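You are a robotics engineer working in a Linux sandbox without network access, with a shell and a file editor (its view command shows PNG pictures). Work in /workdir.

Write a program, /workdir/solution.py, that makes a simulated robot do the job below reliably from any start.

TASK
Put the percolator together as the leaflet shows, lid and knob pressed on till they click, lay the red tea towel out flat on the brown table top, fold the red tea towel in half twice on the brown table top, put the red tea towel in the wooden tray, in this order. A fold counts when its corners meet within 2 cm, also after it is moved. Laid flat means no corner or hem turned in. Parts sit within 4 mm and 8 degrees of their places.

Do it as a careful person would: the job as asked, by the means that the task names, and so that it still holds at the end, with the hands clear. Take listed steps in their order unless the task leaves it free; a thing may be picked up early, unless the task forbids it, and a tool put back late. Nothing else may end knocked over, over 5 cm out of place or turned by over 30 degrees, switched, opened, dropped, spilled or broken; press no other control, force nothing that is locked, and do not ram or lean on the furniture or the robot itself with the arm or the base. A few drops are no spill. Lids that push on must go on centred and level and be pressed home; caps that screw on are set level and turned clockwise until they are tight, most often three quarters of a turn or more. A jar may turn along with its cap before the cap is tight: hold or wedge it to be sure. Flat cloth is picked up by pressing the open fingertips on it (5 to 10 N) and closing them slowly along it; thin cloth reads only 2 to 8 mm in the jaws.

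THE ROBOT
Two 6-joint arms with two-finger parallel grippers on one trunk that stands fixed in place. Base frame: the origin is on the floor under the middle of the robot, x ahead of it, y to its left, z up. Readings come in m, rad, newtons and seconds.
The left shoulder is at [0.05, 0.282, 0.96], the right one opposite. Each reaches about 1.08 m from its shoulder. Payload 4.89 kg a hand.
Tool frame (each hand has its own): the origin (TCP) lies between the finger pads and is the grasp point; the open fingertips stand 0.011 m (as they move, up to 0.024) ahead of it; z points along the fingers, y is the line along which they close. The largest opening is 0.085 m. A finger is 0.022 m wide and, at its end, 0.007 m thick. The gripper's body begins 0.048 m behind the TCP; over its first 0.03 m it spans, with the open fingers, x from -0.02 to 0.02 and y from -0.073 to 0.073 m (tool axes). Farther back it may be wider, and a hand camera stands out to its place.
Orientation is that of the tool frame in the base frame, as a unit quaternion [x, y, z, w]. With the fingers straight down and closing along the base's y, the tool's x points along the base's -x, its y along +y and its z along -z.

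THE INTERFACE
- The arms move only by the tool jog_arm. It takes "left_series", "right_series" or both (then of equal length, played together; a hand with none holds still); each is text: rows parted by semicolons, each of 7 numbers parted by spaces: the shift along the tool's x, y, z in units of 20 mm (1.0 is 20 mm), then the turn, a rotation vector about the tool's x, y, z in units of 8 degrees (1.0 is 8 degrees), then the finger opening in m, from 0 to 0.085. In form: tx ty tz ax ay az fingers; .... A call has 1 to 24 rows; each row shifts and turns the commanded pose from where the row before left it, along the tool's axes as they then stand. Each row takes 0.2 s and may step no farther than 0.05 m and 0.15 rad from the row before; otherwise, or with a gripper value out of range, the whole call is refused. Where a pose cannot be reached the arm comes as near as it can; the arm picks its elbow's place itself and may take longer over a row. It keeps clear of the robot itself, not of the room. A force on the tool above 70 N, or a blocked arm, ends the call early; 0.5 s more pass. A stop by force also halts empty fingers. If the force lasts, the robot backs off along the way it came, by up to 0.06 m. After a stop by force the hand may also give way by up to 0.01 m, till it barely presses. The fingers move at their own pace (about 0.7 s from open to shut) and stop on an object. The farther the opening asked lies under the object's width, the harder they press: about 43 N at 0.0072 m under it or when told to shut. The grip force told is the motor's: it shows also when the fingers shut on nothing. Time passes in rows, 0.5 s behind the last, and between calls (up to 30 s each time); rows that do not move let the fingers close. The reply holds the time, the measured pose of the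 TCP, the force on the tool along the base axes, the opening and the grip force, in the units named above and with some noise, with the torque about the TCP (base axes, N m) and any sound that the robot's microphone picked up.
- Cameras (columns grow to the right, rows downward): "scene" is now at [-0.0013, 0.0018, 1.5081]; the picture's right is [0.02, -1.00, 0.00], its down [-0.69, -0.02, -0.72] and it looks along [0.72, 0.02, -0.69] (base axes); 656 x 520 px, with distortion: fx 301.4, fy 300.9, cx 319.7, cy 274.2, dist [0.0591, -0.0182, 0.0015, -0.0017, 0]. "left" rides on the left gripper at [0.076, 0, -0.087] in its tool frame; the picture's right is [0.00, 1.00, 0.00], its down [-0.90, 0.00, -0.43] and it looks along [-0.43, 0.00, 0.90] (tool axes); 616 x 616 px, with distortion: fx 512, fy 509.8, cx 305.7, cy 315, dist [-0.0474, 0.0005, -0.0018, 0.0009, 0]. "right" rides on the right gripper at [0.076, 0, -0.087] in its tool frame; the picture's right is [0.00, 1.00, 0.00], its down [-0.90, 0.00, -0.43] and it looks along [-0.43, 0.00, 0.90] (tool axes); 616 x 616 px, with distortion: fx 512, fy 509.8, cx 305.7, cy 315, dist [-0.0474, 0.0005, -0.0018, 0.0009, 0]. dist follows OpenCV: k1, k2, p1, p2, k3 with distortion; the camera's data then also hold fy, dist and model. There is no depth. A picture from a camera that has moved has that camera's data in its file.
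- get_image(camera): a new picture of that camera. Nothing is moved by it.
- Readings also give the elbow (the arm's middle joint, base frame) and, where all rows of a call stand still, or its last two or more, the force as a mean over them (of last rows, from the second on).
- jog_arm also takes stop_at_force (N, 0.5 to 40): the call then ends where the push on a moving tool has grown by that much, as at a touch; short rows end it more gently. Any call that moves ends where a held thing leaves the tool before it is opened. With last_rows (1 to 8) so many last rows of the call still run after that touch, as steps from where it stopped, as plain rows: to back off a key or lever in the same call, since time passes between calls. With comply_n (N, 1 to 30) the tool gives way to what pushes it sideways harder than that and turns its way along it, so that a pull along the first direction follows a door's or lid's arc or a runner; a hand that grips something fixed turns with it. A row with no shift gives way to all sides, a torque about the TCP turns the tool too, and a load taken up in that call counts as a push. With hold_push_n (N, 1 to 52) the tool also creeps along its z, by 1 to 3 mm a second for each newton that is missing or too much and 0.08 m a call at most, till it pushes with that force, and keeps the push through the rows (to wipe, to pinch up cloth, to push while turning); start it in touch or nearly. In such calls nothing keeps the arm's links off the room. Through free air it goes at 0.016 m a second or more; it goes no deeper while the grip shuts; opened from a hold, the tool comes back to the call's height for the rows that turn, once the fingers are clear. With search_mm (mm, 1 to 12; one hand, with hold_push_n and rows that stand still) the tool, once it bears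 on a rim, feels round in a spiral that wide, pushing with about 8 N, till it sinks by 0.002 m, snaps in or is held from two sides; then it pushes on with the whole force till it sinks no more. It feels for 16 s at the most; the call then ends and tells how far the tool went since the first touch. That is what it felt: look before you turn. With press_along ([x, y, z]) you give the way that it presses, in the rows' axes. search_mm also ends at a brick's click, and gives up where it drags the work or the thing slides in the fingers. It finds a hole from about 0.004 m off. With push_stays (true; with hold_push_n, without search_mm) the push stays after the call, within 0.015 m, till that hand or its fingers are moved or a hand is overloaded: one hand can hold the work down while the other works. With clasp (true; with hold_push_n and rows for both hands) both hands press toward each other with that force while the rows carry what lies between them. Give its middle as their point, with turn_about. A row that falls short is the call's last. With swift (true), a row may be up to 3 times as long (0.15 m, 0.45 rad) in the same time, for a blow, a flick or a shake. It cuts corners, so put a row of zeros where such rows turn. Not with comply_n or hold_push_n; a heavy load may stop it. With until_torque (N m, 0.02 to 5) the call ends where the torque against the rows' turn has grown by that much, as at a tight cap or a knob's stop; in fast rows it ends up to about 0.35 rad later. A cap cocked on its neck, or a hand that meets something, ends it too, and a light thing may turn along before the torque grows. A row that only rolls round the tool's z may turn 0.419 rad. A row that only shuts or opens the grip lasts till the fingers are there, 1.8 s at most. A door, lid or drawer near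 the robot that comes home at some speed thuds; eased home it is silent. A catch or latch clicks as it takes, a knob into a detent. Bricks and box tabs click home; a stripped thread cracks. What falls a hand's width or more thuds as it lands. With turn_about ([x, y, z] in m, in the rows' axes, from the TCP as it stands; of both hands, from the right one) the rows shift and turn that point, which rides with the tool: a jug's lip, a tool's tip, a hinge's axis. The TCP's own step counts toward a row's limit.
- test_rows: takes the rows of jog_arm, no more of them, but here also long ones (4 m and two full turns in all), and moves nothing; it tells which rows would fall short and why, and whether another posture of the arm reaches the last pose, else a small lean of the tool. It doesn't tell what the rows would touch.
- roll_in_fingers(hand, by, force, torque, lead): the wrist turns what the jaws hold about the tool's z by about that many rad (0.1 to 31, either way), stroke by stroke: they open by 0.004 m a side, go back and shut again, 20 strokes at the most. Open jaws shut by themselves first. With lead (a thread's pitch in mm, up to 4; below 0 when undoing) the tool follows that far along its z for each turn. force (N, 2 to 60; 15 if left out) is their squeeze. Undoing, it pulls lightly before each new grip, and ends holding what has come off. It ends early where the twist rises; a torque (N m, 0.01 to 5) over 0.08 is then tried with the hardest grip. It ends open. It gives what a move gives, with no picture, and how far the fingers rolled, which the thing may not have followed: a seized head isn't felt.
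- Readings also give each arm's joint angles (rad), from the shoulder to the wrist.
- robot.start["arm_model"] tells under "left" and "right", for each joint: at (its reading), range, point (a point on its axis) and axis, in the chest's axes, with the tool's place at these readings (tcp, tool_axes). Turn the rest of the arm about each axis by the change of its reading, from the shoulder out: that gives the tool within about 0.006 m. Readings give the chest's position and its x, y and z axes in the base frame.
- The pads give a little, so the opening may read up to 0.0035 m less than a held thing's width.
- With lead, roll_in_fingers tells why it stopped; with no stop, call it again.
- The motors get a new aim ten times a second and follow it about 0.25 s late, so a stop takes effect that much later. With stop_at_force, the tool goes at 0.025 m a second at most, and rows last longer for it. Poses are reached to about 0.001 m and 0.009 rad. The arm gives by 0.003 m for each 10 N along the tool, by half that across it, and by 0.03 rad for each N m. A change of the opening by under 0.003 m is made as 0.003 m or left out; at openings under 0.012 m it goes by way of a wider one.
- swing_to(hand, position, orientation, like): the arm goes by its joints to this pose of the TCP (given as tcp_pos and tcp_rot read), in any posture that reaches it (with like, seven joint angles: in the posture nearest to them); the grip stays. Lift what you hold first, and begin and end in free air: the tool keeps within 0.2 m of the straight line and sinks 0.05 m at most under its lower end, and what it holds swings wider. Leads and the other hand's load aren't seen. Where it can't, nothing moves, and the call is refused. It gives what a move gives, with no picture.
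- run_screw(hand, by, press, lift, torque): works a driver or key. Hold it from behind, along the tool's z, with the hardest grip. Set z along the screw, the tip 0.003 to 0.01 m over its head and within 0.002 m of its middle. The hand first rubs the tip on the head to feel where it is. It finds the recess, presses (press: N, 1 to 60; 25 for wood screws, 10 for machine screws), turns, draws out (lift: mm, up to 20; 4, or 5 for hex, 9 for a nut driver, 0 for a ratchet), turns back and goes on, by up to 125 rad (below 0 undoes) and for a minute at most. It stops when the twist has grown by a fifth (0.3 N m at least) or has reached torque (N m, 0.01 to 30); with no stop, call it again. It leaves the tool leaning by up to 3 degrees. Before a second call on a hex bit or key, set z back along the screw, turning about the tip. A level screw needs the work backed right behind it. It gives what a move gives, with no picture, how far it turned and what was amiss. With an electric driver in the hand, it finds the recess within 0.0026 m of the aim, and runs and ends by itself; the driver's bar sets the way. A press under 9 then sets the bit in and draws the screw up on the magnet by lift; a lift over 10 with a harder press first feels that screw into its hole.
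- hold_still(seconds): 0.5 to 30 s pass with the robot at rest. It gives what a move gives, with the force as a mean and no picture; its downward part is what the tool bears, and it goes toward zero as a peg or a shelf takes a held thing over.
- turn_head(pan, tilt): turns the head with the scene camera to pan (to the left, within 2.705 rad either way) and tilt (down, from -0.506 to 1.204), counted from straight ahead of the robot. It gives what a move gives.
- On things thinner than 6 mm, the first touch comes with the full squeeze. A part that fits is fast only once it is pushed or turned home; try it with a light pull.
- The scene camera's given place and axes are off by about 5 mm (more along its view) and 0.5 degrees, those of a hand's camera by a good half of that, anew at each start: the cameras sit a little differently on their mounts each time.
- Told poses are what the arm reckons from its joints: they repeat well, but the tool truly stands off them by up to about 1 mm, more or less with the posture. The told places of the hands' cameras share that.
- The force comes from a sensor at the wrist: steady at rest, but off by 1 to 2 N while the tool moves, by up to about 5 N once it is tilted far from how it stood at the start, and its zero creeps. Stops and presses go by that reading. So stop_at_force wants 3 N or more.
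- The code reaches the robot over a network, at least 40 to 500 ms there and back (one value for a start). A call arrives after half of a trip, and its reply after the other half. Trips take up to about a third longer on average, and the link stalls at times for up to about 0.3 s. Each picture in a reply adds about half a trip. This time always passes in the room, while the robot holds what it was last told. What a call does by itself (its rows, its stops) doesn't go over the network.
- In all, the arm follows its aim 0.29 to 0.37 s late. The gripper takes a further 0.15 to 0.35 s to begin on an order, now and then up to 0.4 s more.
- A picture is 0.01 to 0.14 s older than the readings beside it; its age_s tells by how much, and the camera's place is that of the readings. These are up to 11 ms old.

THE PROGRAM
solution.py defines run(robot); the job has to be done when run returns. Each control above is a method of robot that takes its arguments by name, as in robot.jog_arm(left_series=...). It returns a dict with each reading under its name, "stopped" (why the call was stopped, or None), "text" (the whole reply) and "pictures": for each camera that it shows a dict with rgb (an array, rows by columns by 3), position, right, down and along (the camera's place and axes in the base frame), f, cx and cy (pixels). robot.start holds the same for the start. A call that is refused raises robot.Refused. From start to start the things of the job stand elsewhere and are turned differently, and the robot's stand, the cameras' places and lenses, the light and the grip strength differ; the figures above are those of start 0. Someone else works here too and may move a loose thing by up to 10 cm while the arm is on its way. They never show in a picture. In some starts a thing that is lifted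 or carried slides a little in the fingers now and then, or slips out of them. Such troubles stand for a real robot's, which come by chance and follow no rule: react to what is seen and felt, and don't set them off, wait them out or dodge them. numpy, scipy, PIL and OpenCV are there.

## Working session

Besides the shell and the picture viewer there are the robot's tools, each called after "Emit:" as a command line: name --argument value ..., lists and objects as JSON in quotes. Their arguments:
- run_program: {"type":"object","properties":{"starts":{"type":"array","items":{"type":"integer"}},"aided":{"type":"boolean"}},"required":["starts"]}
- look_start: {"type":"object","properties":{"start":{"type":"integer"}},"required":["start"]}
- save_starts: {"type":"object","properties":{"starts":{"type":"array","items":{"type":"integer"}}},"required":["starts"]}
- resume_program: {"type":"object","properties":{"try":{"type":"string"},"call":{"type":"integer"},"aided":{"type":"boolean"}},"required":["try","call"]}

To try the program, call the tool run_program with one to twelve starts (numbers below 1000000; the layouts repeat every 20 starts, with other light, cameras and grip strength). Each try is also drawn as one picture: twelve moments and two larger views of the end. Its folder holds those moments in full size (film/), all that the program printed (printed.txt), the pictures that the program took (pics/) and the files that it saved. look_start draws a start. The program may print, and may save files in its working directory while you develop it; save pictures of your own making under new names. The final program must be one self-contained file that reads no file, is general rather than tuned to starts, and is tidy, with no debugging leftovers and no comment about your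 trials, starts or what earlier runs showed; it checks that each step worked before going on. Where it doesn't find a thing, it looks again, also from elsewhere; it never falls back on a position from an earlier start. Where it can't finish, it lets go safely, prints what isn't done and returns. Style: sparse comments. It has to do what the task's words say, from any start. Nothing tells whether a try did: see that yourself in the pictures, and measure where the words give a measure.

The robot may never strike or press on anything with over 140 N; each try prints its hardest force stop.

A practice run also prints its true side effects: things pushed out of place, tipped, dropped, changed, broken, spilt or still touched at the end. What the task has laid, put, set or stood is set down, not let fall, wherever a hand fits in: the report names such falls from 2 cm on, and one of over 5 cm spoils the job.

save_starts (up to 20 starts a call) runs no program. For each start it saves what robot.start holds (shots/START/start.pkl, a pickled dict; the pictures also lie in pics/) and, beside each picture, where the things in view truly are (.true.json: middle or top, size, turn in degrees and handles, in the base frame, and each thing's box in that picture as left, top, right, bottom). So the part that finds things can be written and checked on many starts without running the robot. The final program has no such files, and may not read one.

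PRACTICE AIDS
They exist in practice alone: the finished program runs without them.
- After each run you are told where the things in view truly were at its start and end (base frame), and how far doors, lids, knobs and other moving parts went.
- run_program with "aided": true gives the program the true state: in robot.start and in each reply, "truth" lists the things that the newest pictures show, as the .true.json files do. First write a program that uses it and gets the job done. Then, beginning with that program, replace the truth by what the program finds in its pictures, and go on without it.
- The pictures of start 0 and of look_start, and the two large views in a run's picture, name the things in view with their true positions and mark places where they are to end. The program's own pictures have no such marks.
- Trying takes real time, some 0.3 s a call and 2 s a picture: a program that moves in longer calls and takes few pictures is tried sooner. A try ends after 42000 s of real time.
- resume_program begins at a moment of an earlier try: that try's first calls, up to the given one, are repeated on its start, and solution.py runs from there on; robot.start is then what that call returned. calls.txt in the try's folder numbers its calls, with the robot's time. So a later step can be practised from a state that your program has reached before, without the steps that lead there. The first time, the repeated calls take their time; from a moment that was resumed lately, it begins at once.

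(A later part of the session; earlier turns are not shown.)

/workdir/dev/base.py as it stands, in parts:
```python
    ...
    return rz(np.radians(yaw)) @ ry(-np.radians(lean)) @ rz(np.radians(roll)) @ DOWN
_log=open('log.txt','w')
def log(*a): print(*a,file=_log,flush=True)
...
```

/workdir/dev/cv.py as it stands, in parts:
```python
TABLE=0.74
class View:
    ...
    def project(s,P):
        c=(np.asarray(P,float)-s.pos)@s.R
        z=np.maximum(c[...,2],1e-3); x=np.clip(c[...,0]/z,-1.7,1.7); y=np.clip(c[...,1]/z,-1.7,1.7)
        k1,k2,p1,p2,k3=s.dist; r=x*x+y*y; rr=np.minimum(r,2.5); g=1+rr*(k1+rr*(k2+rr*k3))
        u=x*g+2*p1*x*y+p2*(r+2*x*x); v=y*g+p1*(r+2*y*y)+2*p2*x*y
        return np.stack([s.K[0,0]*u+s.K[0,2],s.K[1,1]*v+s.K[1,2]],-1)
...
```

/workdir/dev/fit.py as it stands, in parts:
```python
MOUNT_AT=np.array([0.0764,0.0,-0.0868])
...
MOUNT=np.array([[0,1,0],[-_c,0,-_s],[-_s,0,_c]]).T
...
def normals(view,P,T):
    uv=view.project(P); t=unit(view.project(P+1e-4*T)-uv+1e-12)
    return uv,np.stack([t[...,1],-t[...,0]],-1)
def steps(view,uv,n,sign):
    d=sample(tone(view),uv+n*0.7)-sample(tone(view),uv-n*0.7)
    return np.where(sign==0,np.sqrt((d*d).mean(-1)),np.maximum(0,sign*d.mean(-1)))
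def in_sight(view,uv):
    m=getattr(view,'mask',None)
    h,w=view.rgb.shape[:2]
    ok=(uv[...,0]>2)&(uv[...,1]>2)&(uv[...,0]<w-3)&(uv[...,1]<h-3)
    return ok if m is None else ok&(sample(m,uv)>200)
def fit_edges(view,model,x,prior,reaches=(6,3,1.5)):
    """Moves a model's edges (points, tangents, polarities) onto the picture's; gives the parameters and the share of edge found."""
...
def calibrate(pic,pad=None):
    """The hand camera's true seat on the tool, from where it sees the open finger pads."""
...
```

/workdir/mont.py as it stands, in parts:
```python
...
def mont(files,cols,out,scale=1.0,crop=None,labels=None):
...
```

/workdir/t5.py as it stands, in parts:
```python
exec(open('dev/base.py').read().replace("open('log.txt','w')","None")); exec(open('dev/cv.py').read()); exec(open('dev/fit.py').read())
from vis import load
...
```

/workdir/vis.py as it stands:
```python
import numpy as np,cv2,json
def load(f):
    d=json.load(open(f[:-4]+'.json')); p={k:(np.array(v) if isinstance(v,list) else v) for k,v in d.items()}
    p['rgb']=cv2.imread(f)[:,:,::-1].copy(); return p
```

View /workdir/v/a.png

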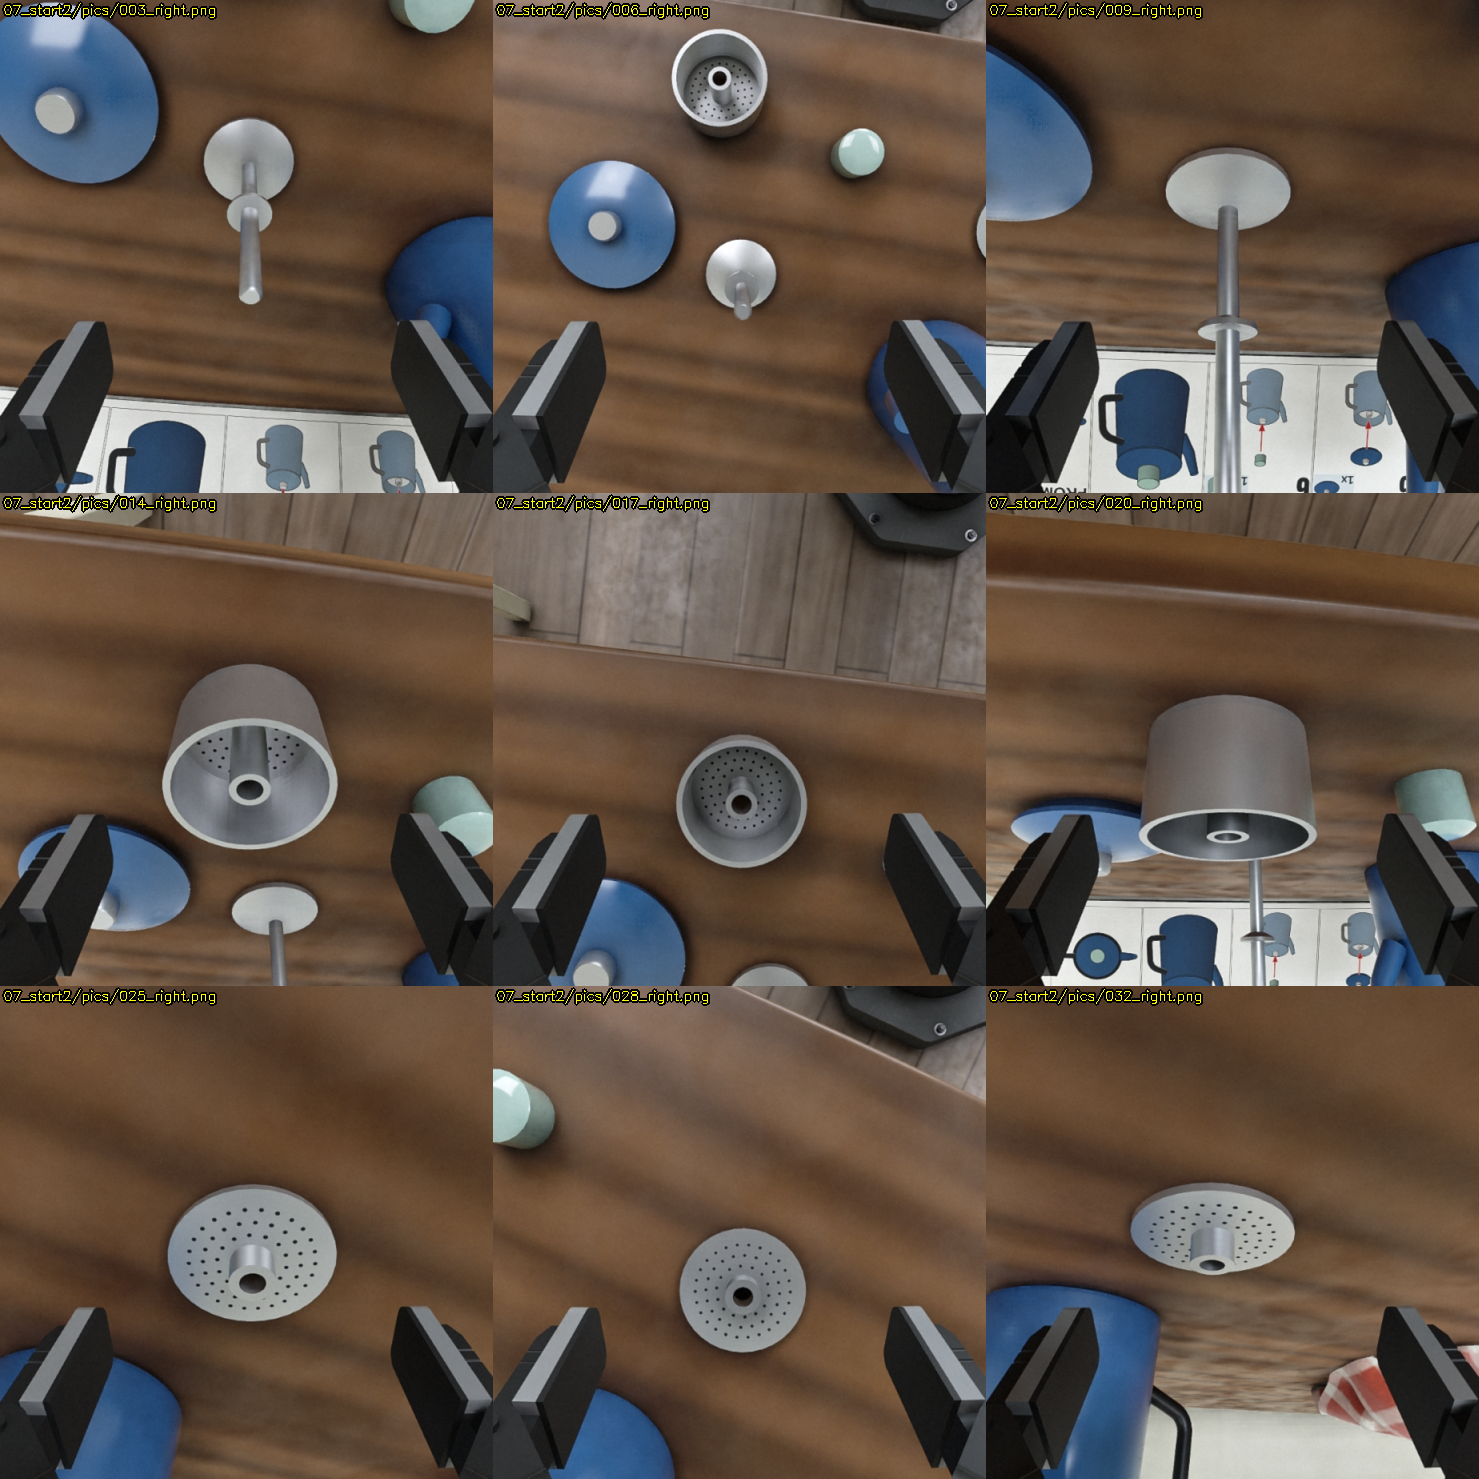

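View /workdir/v/b.png

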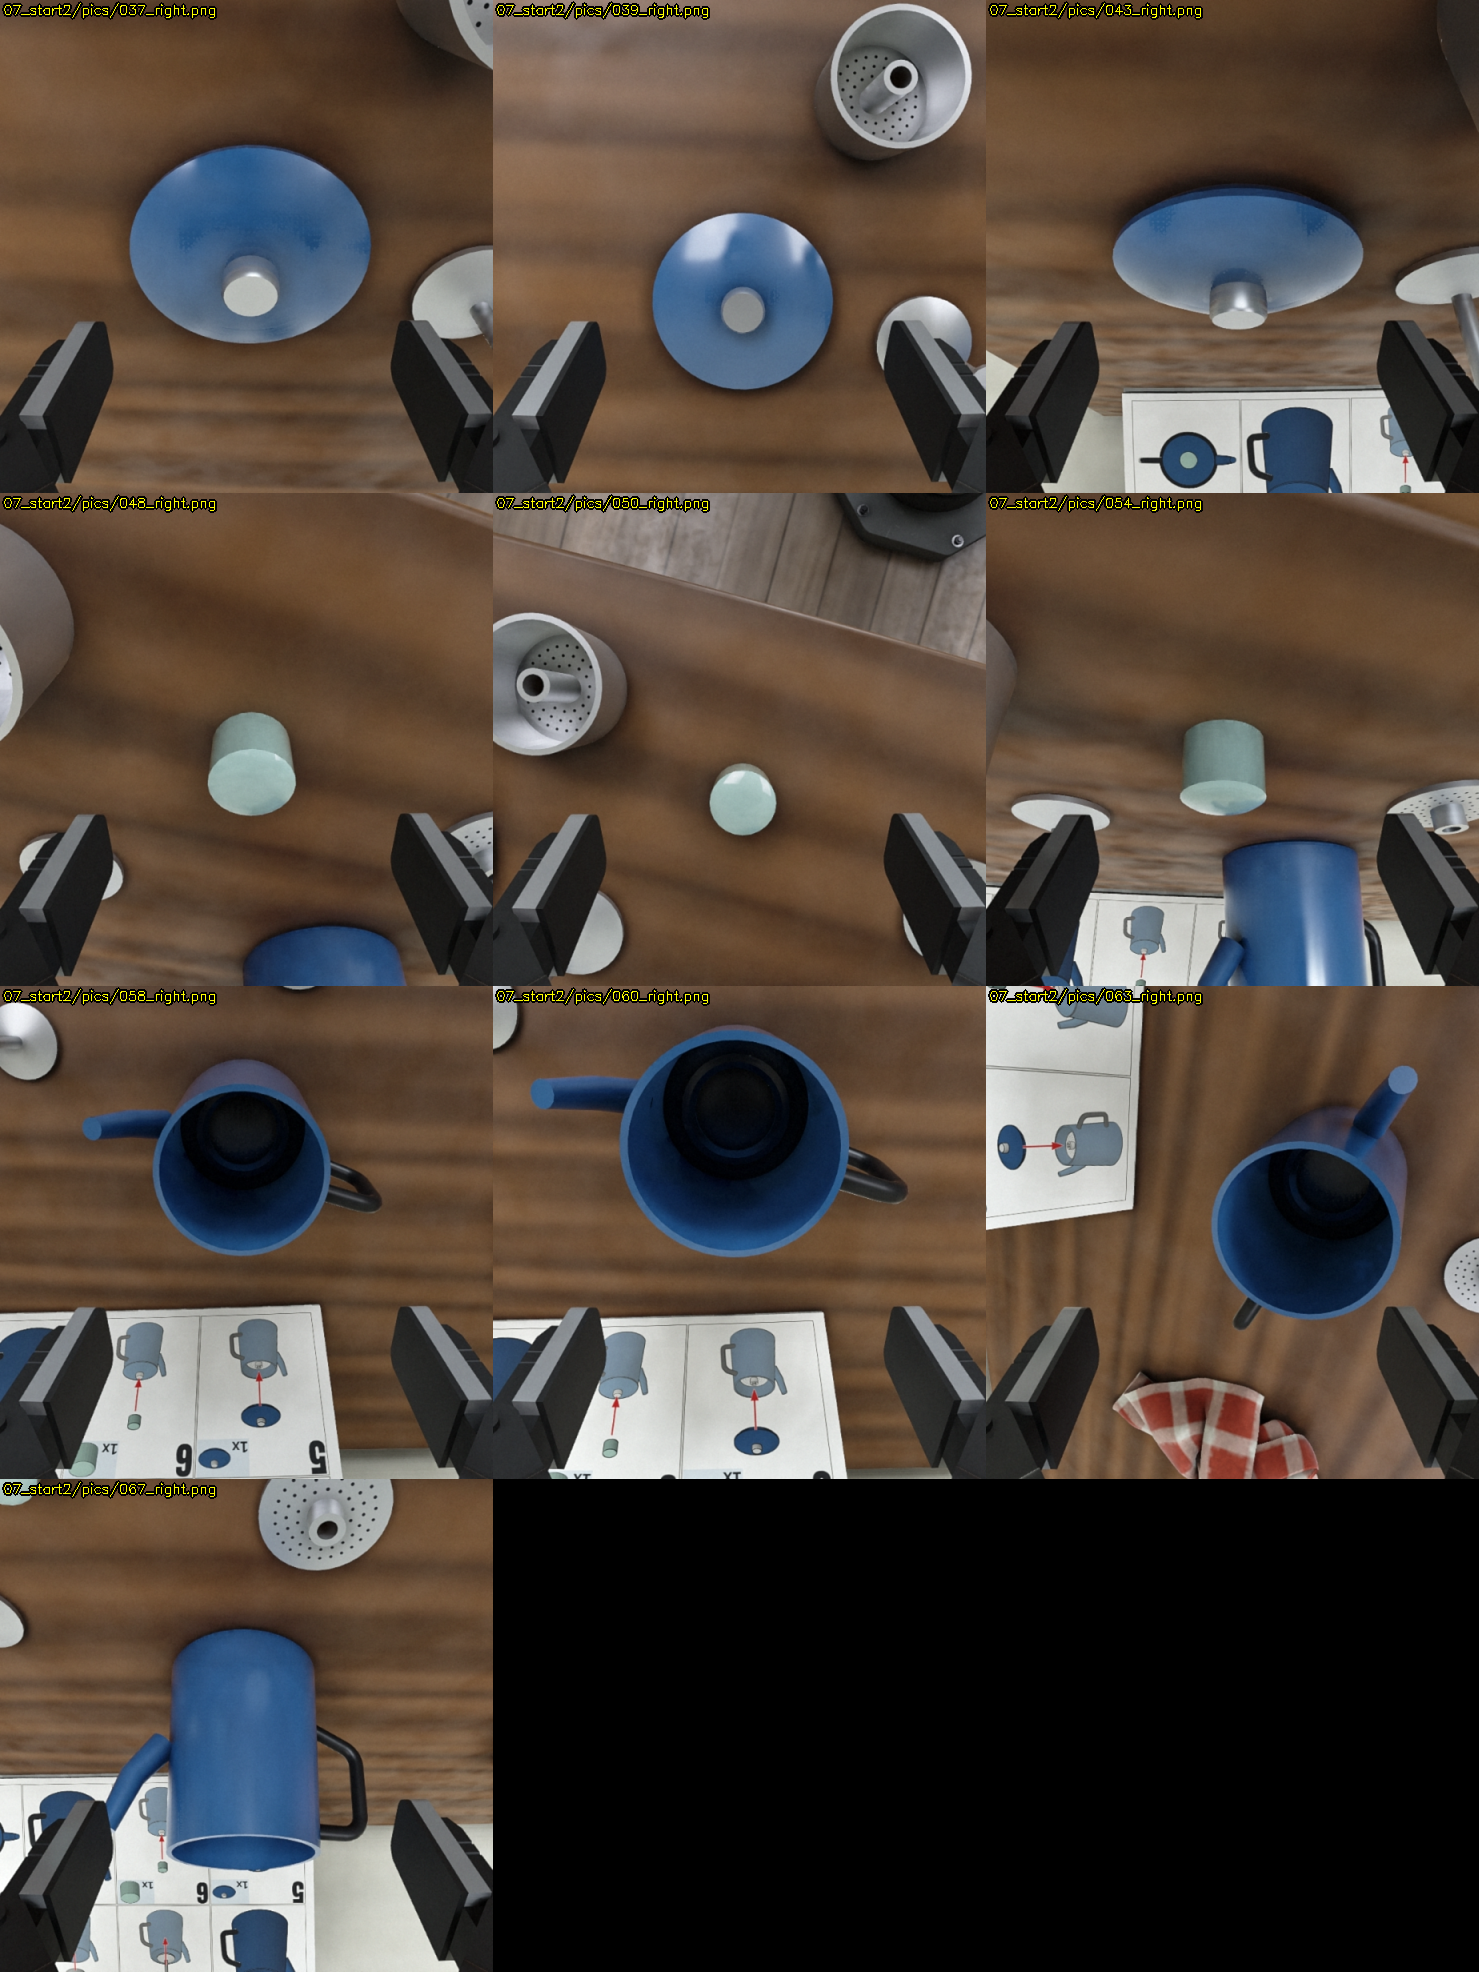

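```bash
cd /workdir; cat > lib.py <<'E'
exec(open('dev/base.py').read().replace("open('log.txt','w')","None")); exec(open('dev/cv.py').read()); exec(open('dev/fit.py').read())
from vis import load; from mont import mont; from truthlib import truth
import glob
BIAS=Rot.from_rotvec([0,-0.0032,0]).as_matrix()
def seat(pic):
    at,R,sh,x=calibrate(pic); return BIAS@at,BIAS@R
def cview(pic,st):
    v=View(pic); Rt=v.R@MOUNT.T; p=v.pos-Rt@MOUNT_AT
    v.pos=p+Rt@st[0]; v.R=Rt@st[1]; v.tcp=p; v.Rt=Rt; return v
def ring(c,r,n=72,a0=0,a1=2*np.pi):
    a=np.linspace(a0,a1,n,endpoint=False); u=np.c_[np.cos(a),np.sin(a),0*a]
    return c+r*u,np.c_[-u[:,1],u[:,0],0*a]
E
cat > t6.py <<'E'
exec(open('lib.py').read())
from scipy.optimize import least_squares
d='runs/007_start2/pics/'
st=seat(load(d+'000_right.png')); print(st[0]-MOUNT_AT)
for k in('003','017','037','058'): print(seat(load(d+k+'_right.png'))[0]-MOUNT_AT)
C={'stem':([.789,-.314],['003','006','009'],[(.025,.003),(.011,.062),(.0035,.116)]),
'basket':([.666,-.345],['014','017','020'],[(.029,.038),(.0265,.038),(.007,.038),(.0043,.038)]),
'disc':([.729,-.121],['025','028','032'],[(.029,.003),(.0075,.014),(.0045,.014)]),
'lid':([.767,-.409],['037','039','043'],[(.0445,.009),(.009,.029)]),
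'knob':([.695,-.249],['048','050','054'],[(.015,.024)]),
'pot':([.853,-.156],['058','060','063','067'],[(.044,.125),(.0415,.125)])}
ims=[]
for name,(xy,ks,rings) in C.items():
    vs=[cview(load(d+k+'_right.png'),st) for k in ks]; out=[cv2.resize(v.rgb[:,:,::-1],None,fx=3,fy=3,interpolation=cv2.INTER_CUBIC) for v in vs]
    for r,z in rings:
        x=np.array([*xy,z+TABLE,r])
        for reach in(5,3,2,1.5,1.5):
            A=[]
            for v in vs:
                P,T=ring(x[:3],x[3]); uv,n=normals(v,P,T); off=np.arange(-reach,reach+.01,.1)
                s=steps(v,uv[:,None]+off[:,None]*n[:,None],n[:,None],np.zeros((len(P),1)))
                k=(s*np.exp(-0.2*(off/reach)**2)).argmax(1); A.append((uv+off[k,None]*n,n,np.minimum(s.max(1),.8)*in_sight(v,uv)))
            f=lambda y:np.concatenate([w*((v.project(ring(y[:3],y[3])[0])-a)*n).sum(1) for v,(a,n,w) in zip(vs,A)])
            x=least_squares(f,x,loss='cauchy',f_scale=0.3,x_scale=1e-3).x
        print(name,(r,z),((x-[*xy,TABLE,0])*1000).round(2),np.median(abs(f(x))).round(2))
        for v,o in zip(vs,out):
            for p in v.project(ring(x[:3],x[3],40)[0]): cv2.circle(o,tuple((p*3+1).round().astype(int)),1,(0,0,255),-1)
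    for v,o in list(zip(vs,out))[:3]:
        c=(v.project(np.array([*xy,TABLE+rings[-1][1]*(1 if name=='pot' else .5)]))*3).astype(int); 
        o=np.pad(o,((500,500),(500,500),(0,0)))[c[1]+100:c[1]+900,c[0]+100:c[0]+900]; ims.append(o)
mont(ims[:9],3,'v/a.png',0.6); mont(ims[9:],3,'v/b.png',0.6)
E
python t6.py
```

```text
[ 0.0007 -0.0021  0.0002]
[ 0.0006 -0.0022  0.0002]
[ 0.0006 -0.0022  0.0002]
[ 0.0006 -0.0021  0.0001]
[ 0.0006 -0.0022  0.0002]
stem (0.025, 0.003) [ 0.77  0.86  4.27 25.11] 0.14
stem (0.011, 0.062) [ 0.52  0.8  61.49  9.98] 0.15
stem (0.0035, 0.116) [  0.39   0.73 115.33   3.88] 0.11
basket (0.029, 0.038) [ 0.52  0.41 38.57 29.07] 0.27
basket (0.0265, 0.038) [ 0.54  0.42 38.57 26.34] 0.16
basket (0.007, 0.038) [ 0.3   0.33 37.67  7.06] 0.21
basket (0.0043, 0.038) [ 0.56  0.4  37.61  4.39] 0.16
disc (0.029, 0.003) [-0.01  0.4   3.92 29.73] 0.23
disc (0.0075, 0.014) [ 0.1   0.51 14.83  8.11] 0.15
disc (0.0045, 0.014) [-0.13  0.26 14.95  4.4 ] 0.16
lid (0.0445, 0.009) [ 0.29  1.2  10.08 44.52] 0.26
lid (0.009, 0.029) [-0.15  1.08 29.83  9.02] 0.16
knob (0.015, 0.024) [-0.33  1.14 23.79 14.96] 0.26
pot (0.044, 0.125) [ -0.28  -1.93 125.43  42.96] 0.26
pot (0.0415, 0.125) [  1.11  -0.82 125.48  41.39] 0.42
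```

View /workdir/v/a.png

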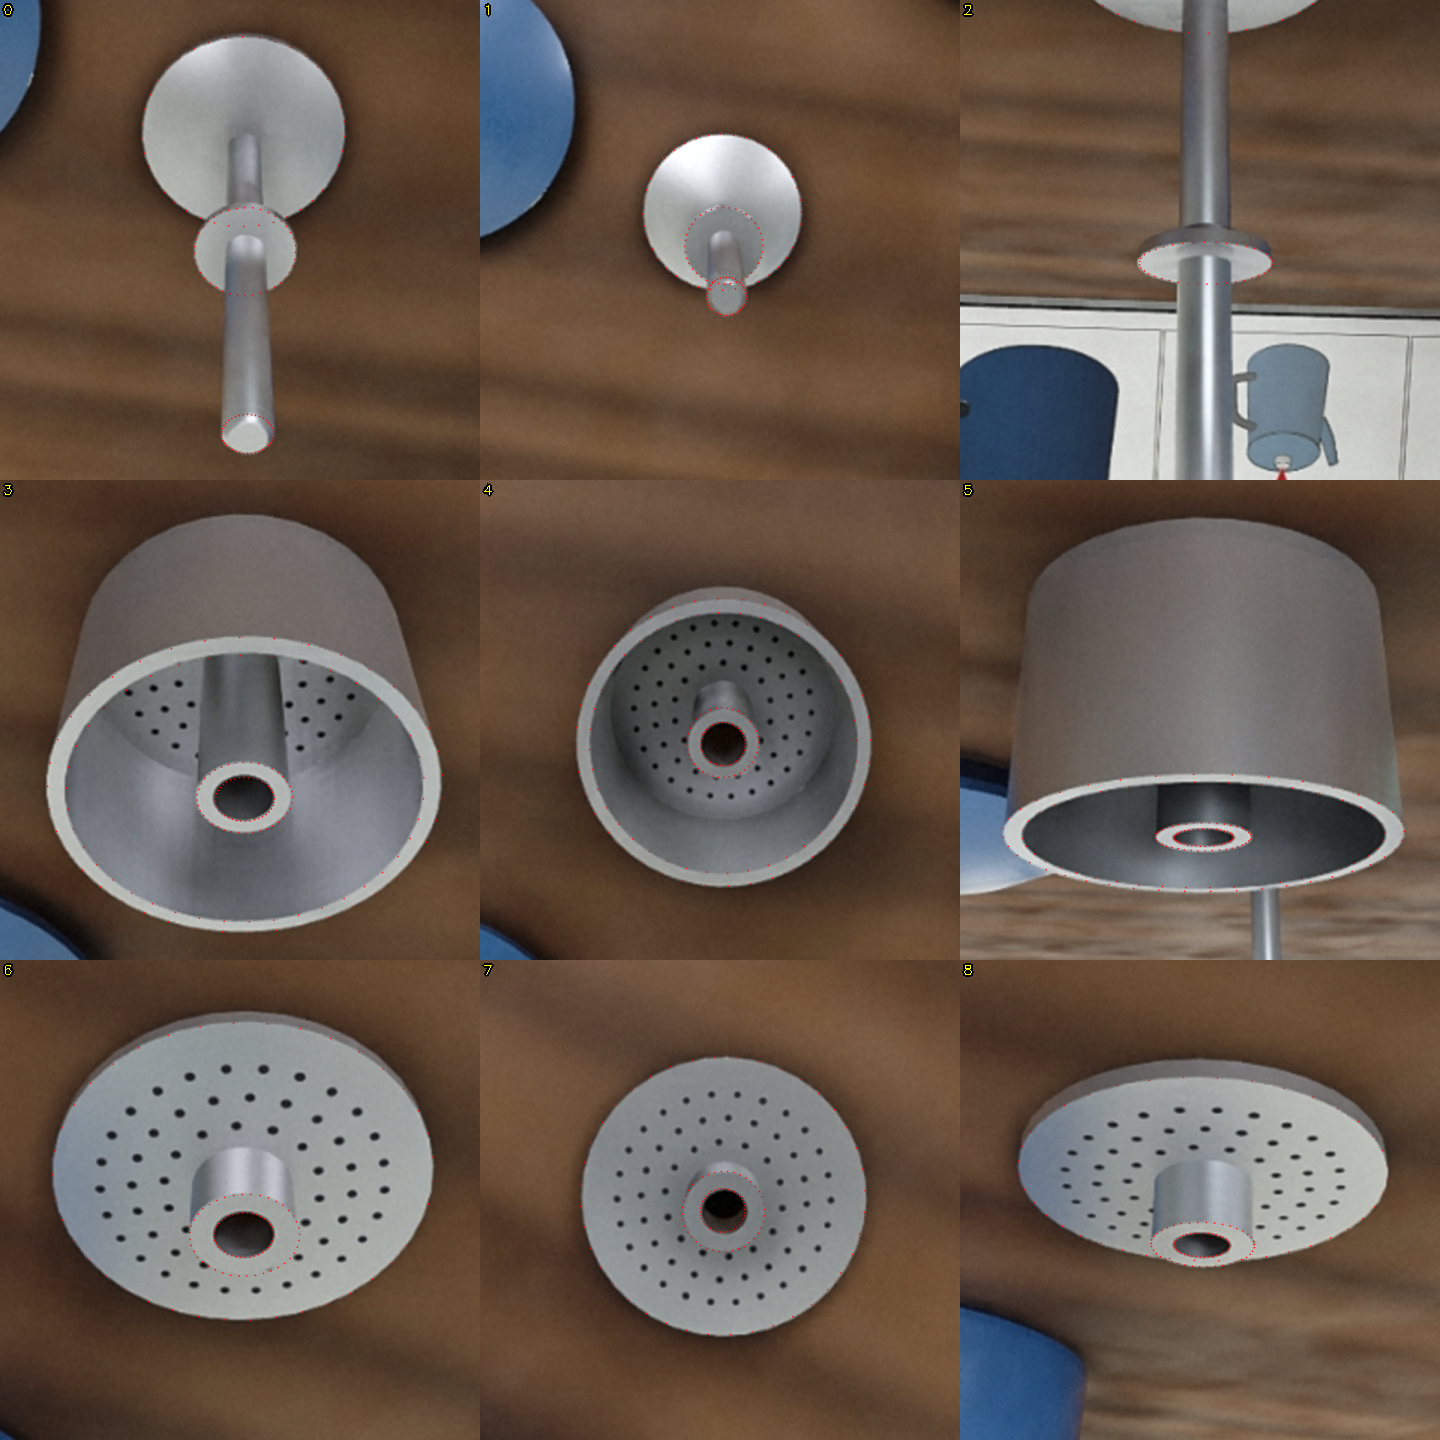

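```bash
cd /workdir; cat > t7.py <<'E'
exec(open('lib.py').read())
d='runs/007_start2/pics/'
st=seat(load(d+'000_right.png'))
ims=[]
for k in['058','060','063','067']:
    v=cview(load(d+k+'_right.png'),st)
    def model(y):
        a,b=ring(np.r_[y[:2],0.8655],y[2]),ring(np.r_[y[:2],0.8655],y[3])
        return np.vstack([a[0],b[0]]),np.vstack([a[1],b[1]]),np.zeros(144)
    x,sh=fit_edges(v,model,[.853,-.156,.044,.041],[.003]*4,(4,3,2,1.5)); print(x*1000,sh)
    o=cv2.resize((255*(v.rgb[:,:,::-1]/255.)**0.5).astype(np.uint8),None,fx=2,fy=2,interpolation=cv2.INTER_CUBIC)
    for P in(model(x)[0],ring(np.r_[x[:2],0.75],0.026,24)[0],ring(np.r_[x[:2],0.74],0.05,24)[0]):
      for p in v.project(P): cv2.circle(o,tuple((p*2+.5).round().astype(int)),1,(0,0,255),-1)
    c=(v.project(np.r_[x[:2],0.83])*2).astype(int)
    ims.append(np.pad(o,((500,500),(500,500),(0,0)))[c[1]+100:c[1]+900,c[0]+100:c[0]+900])
mont(ims,2,'v/a.png',0.9)
E
python t7.py
```

```text
[ 852.8725 -156.4633   44.5273   41.3831] 0.3680555555555556
[ 852.8599 -156.1979   44.4553   41.3291] 0.3402777777777778
[ 853.1183 -156.4708   44.3929   41.4574] 0.3611111111111111
[ 853.8184 -156.5606   41.6285   41.6054] 0.7361111111111112
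```

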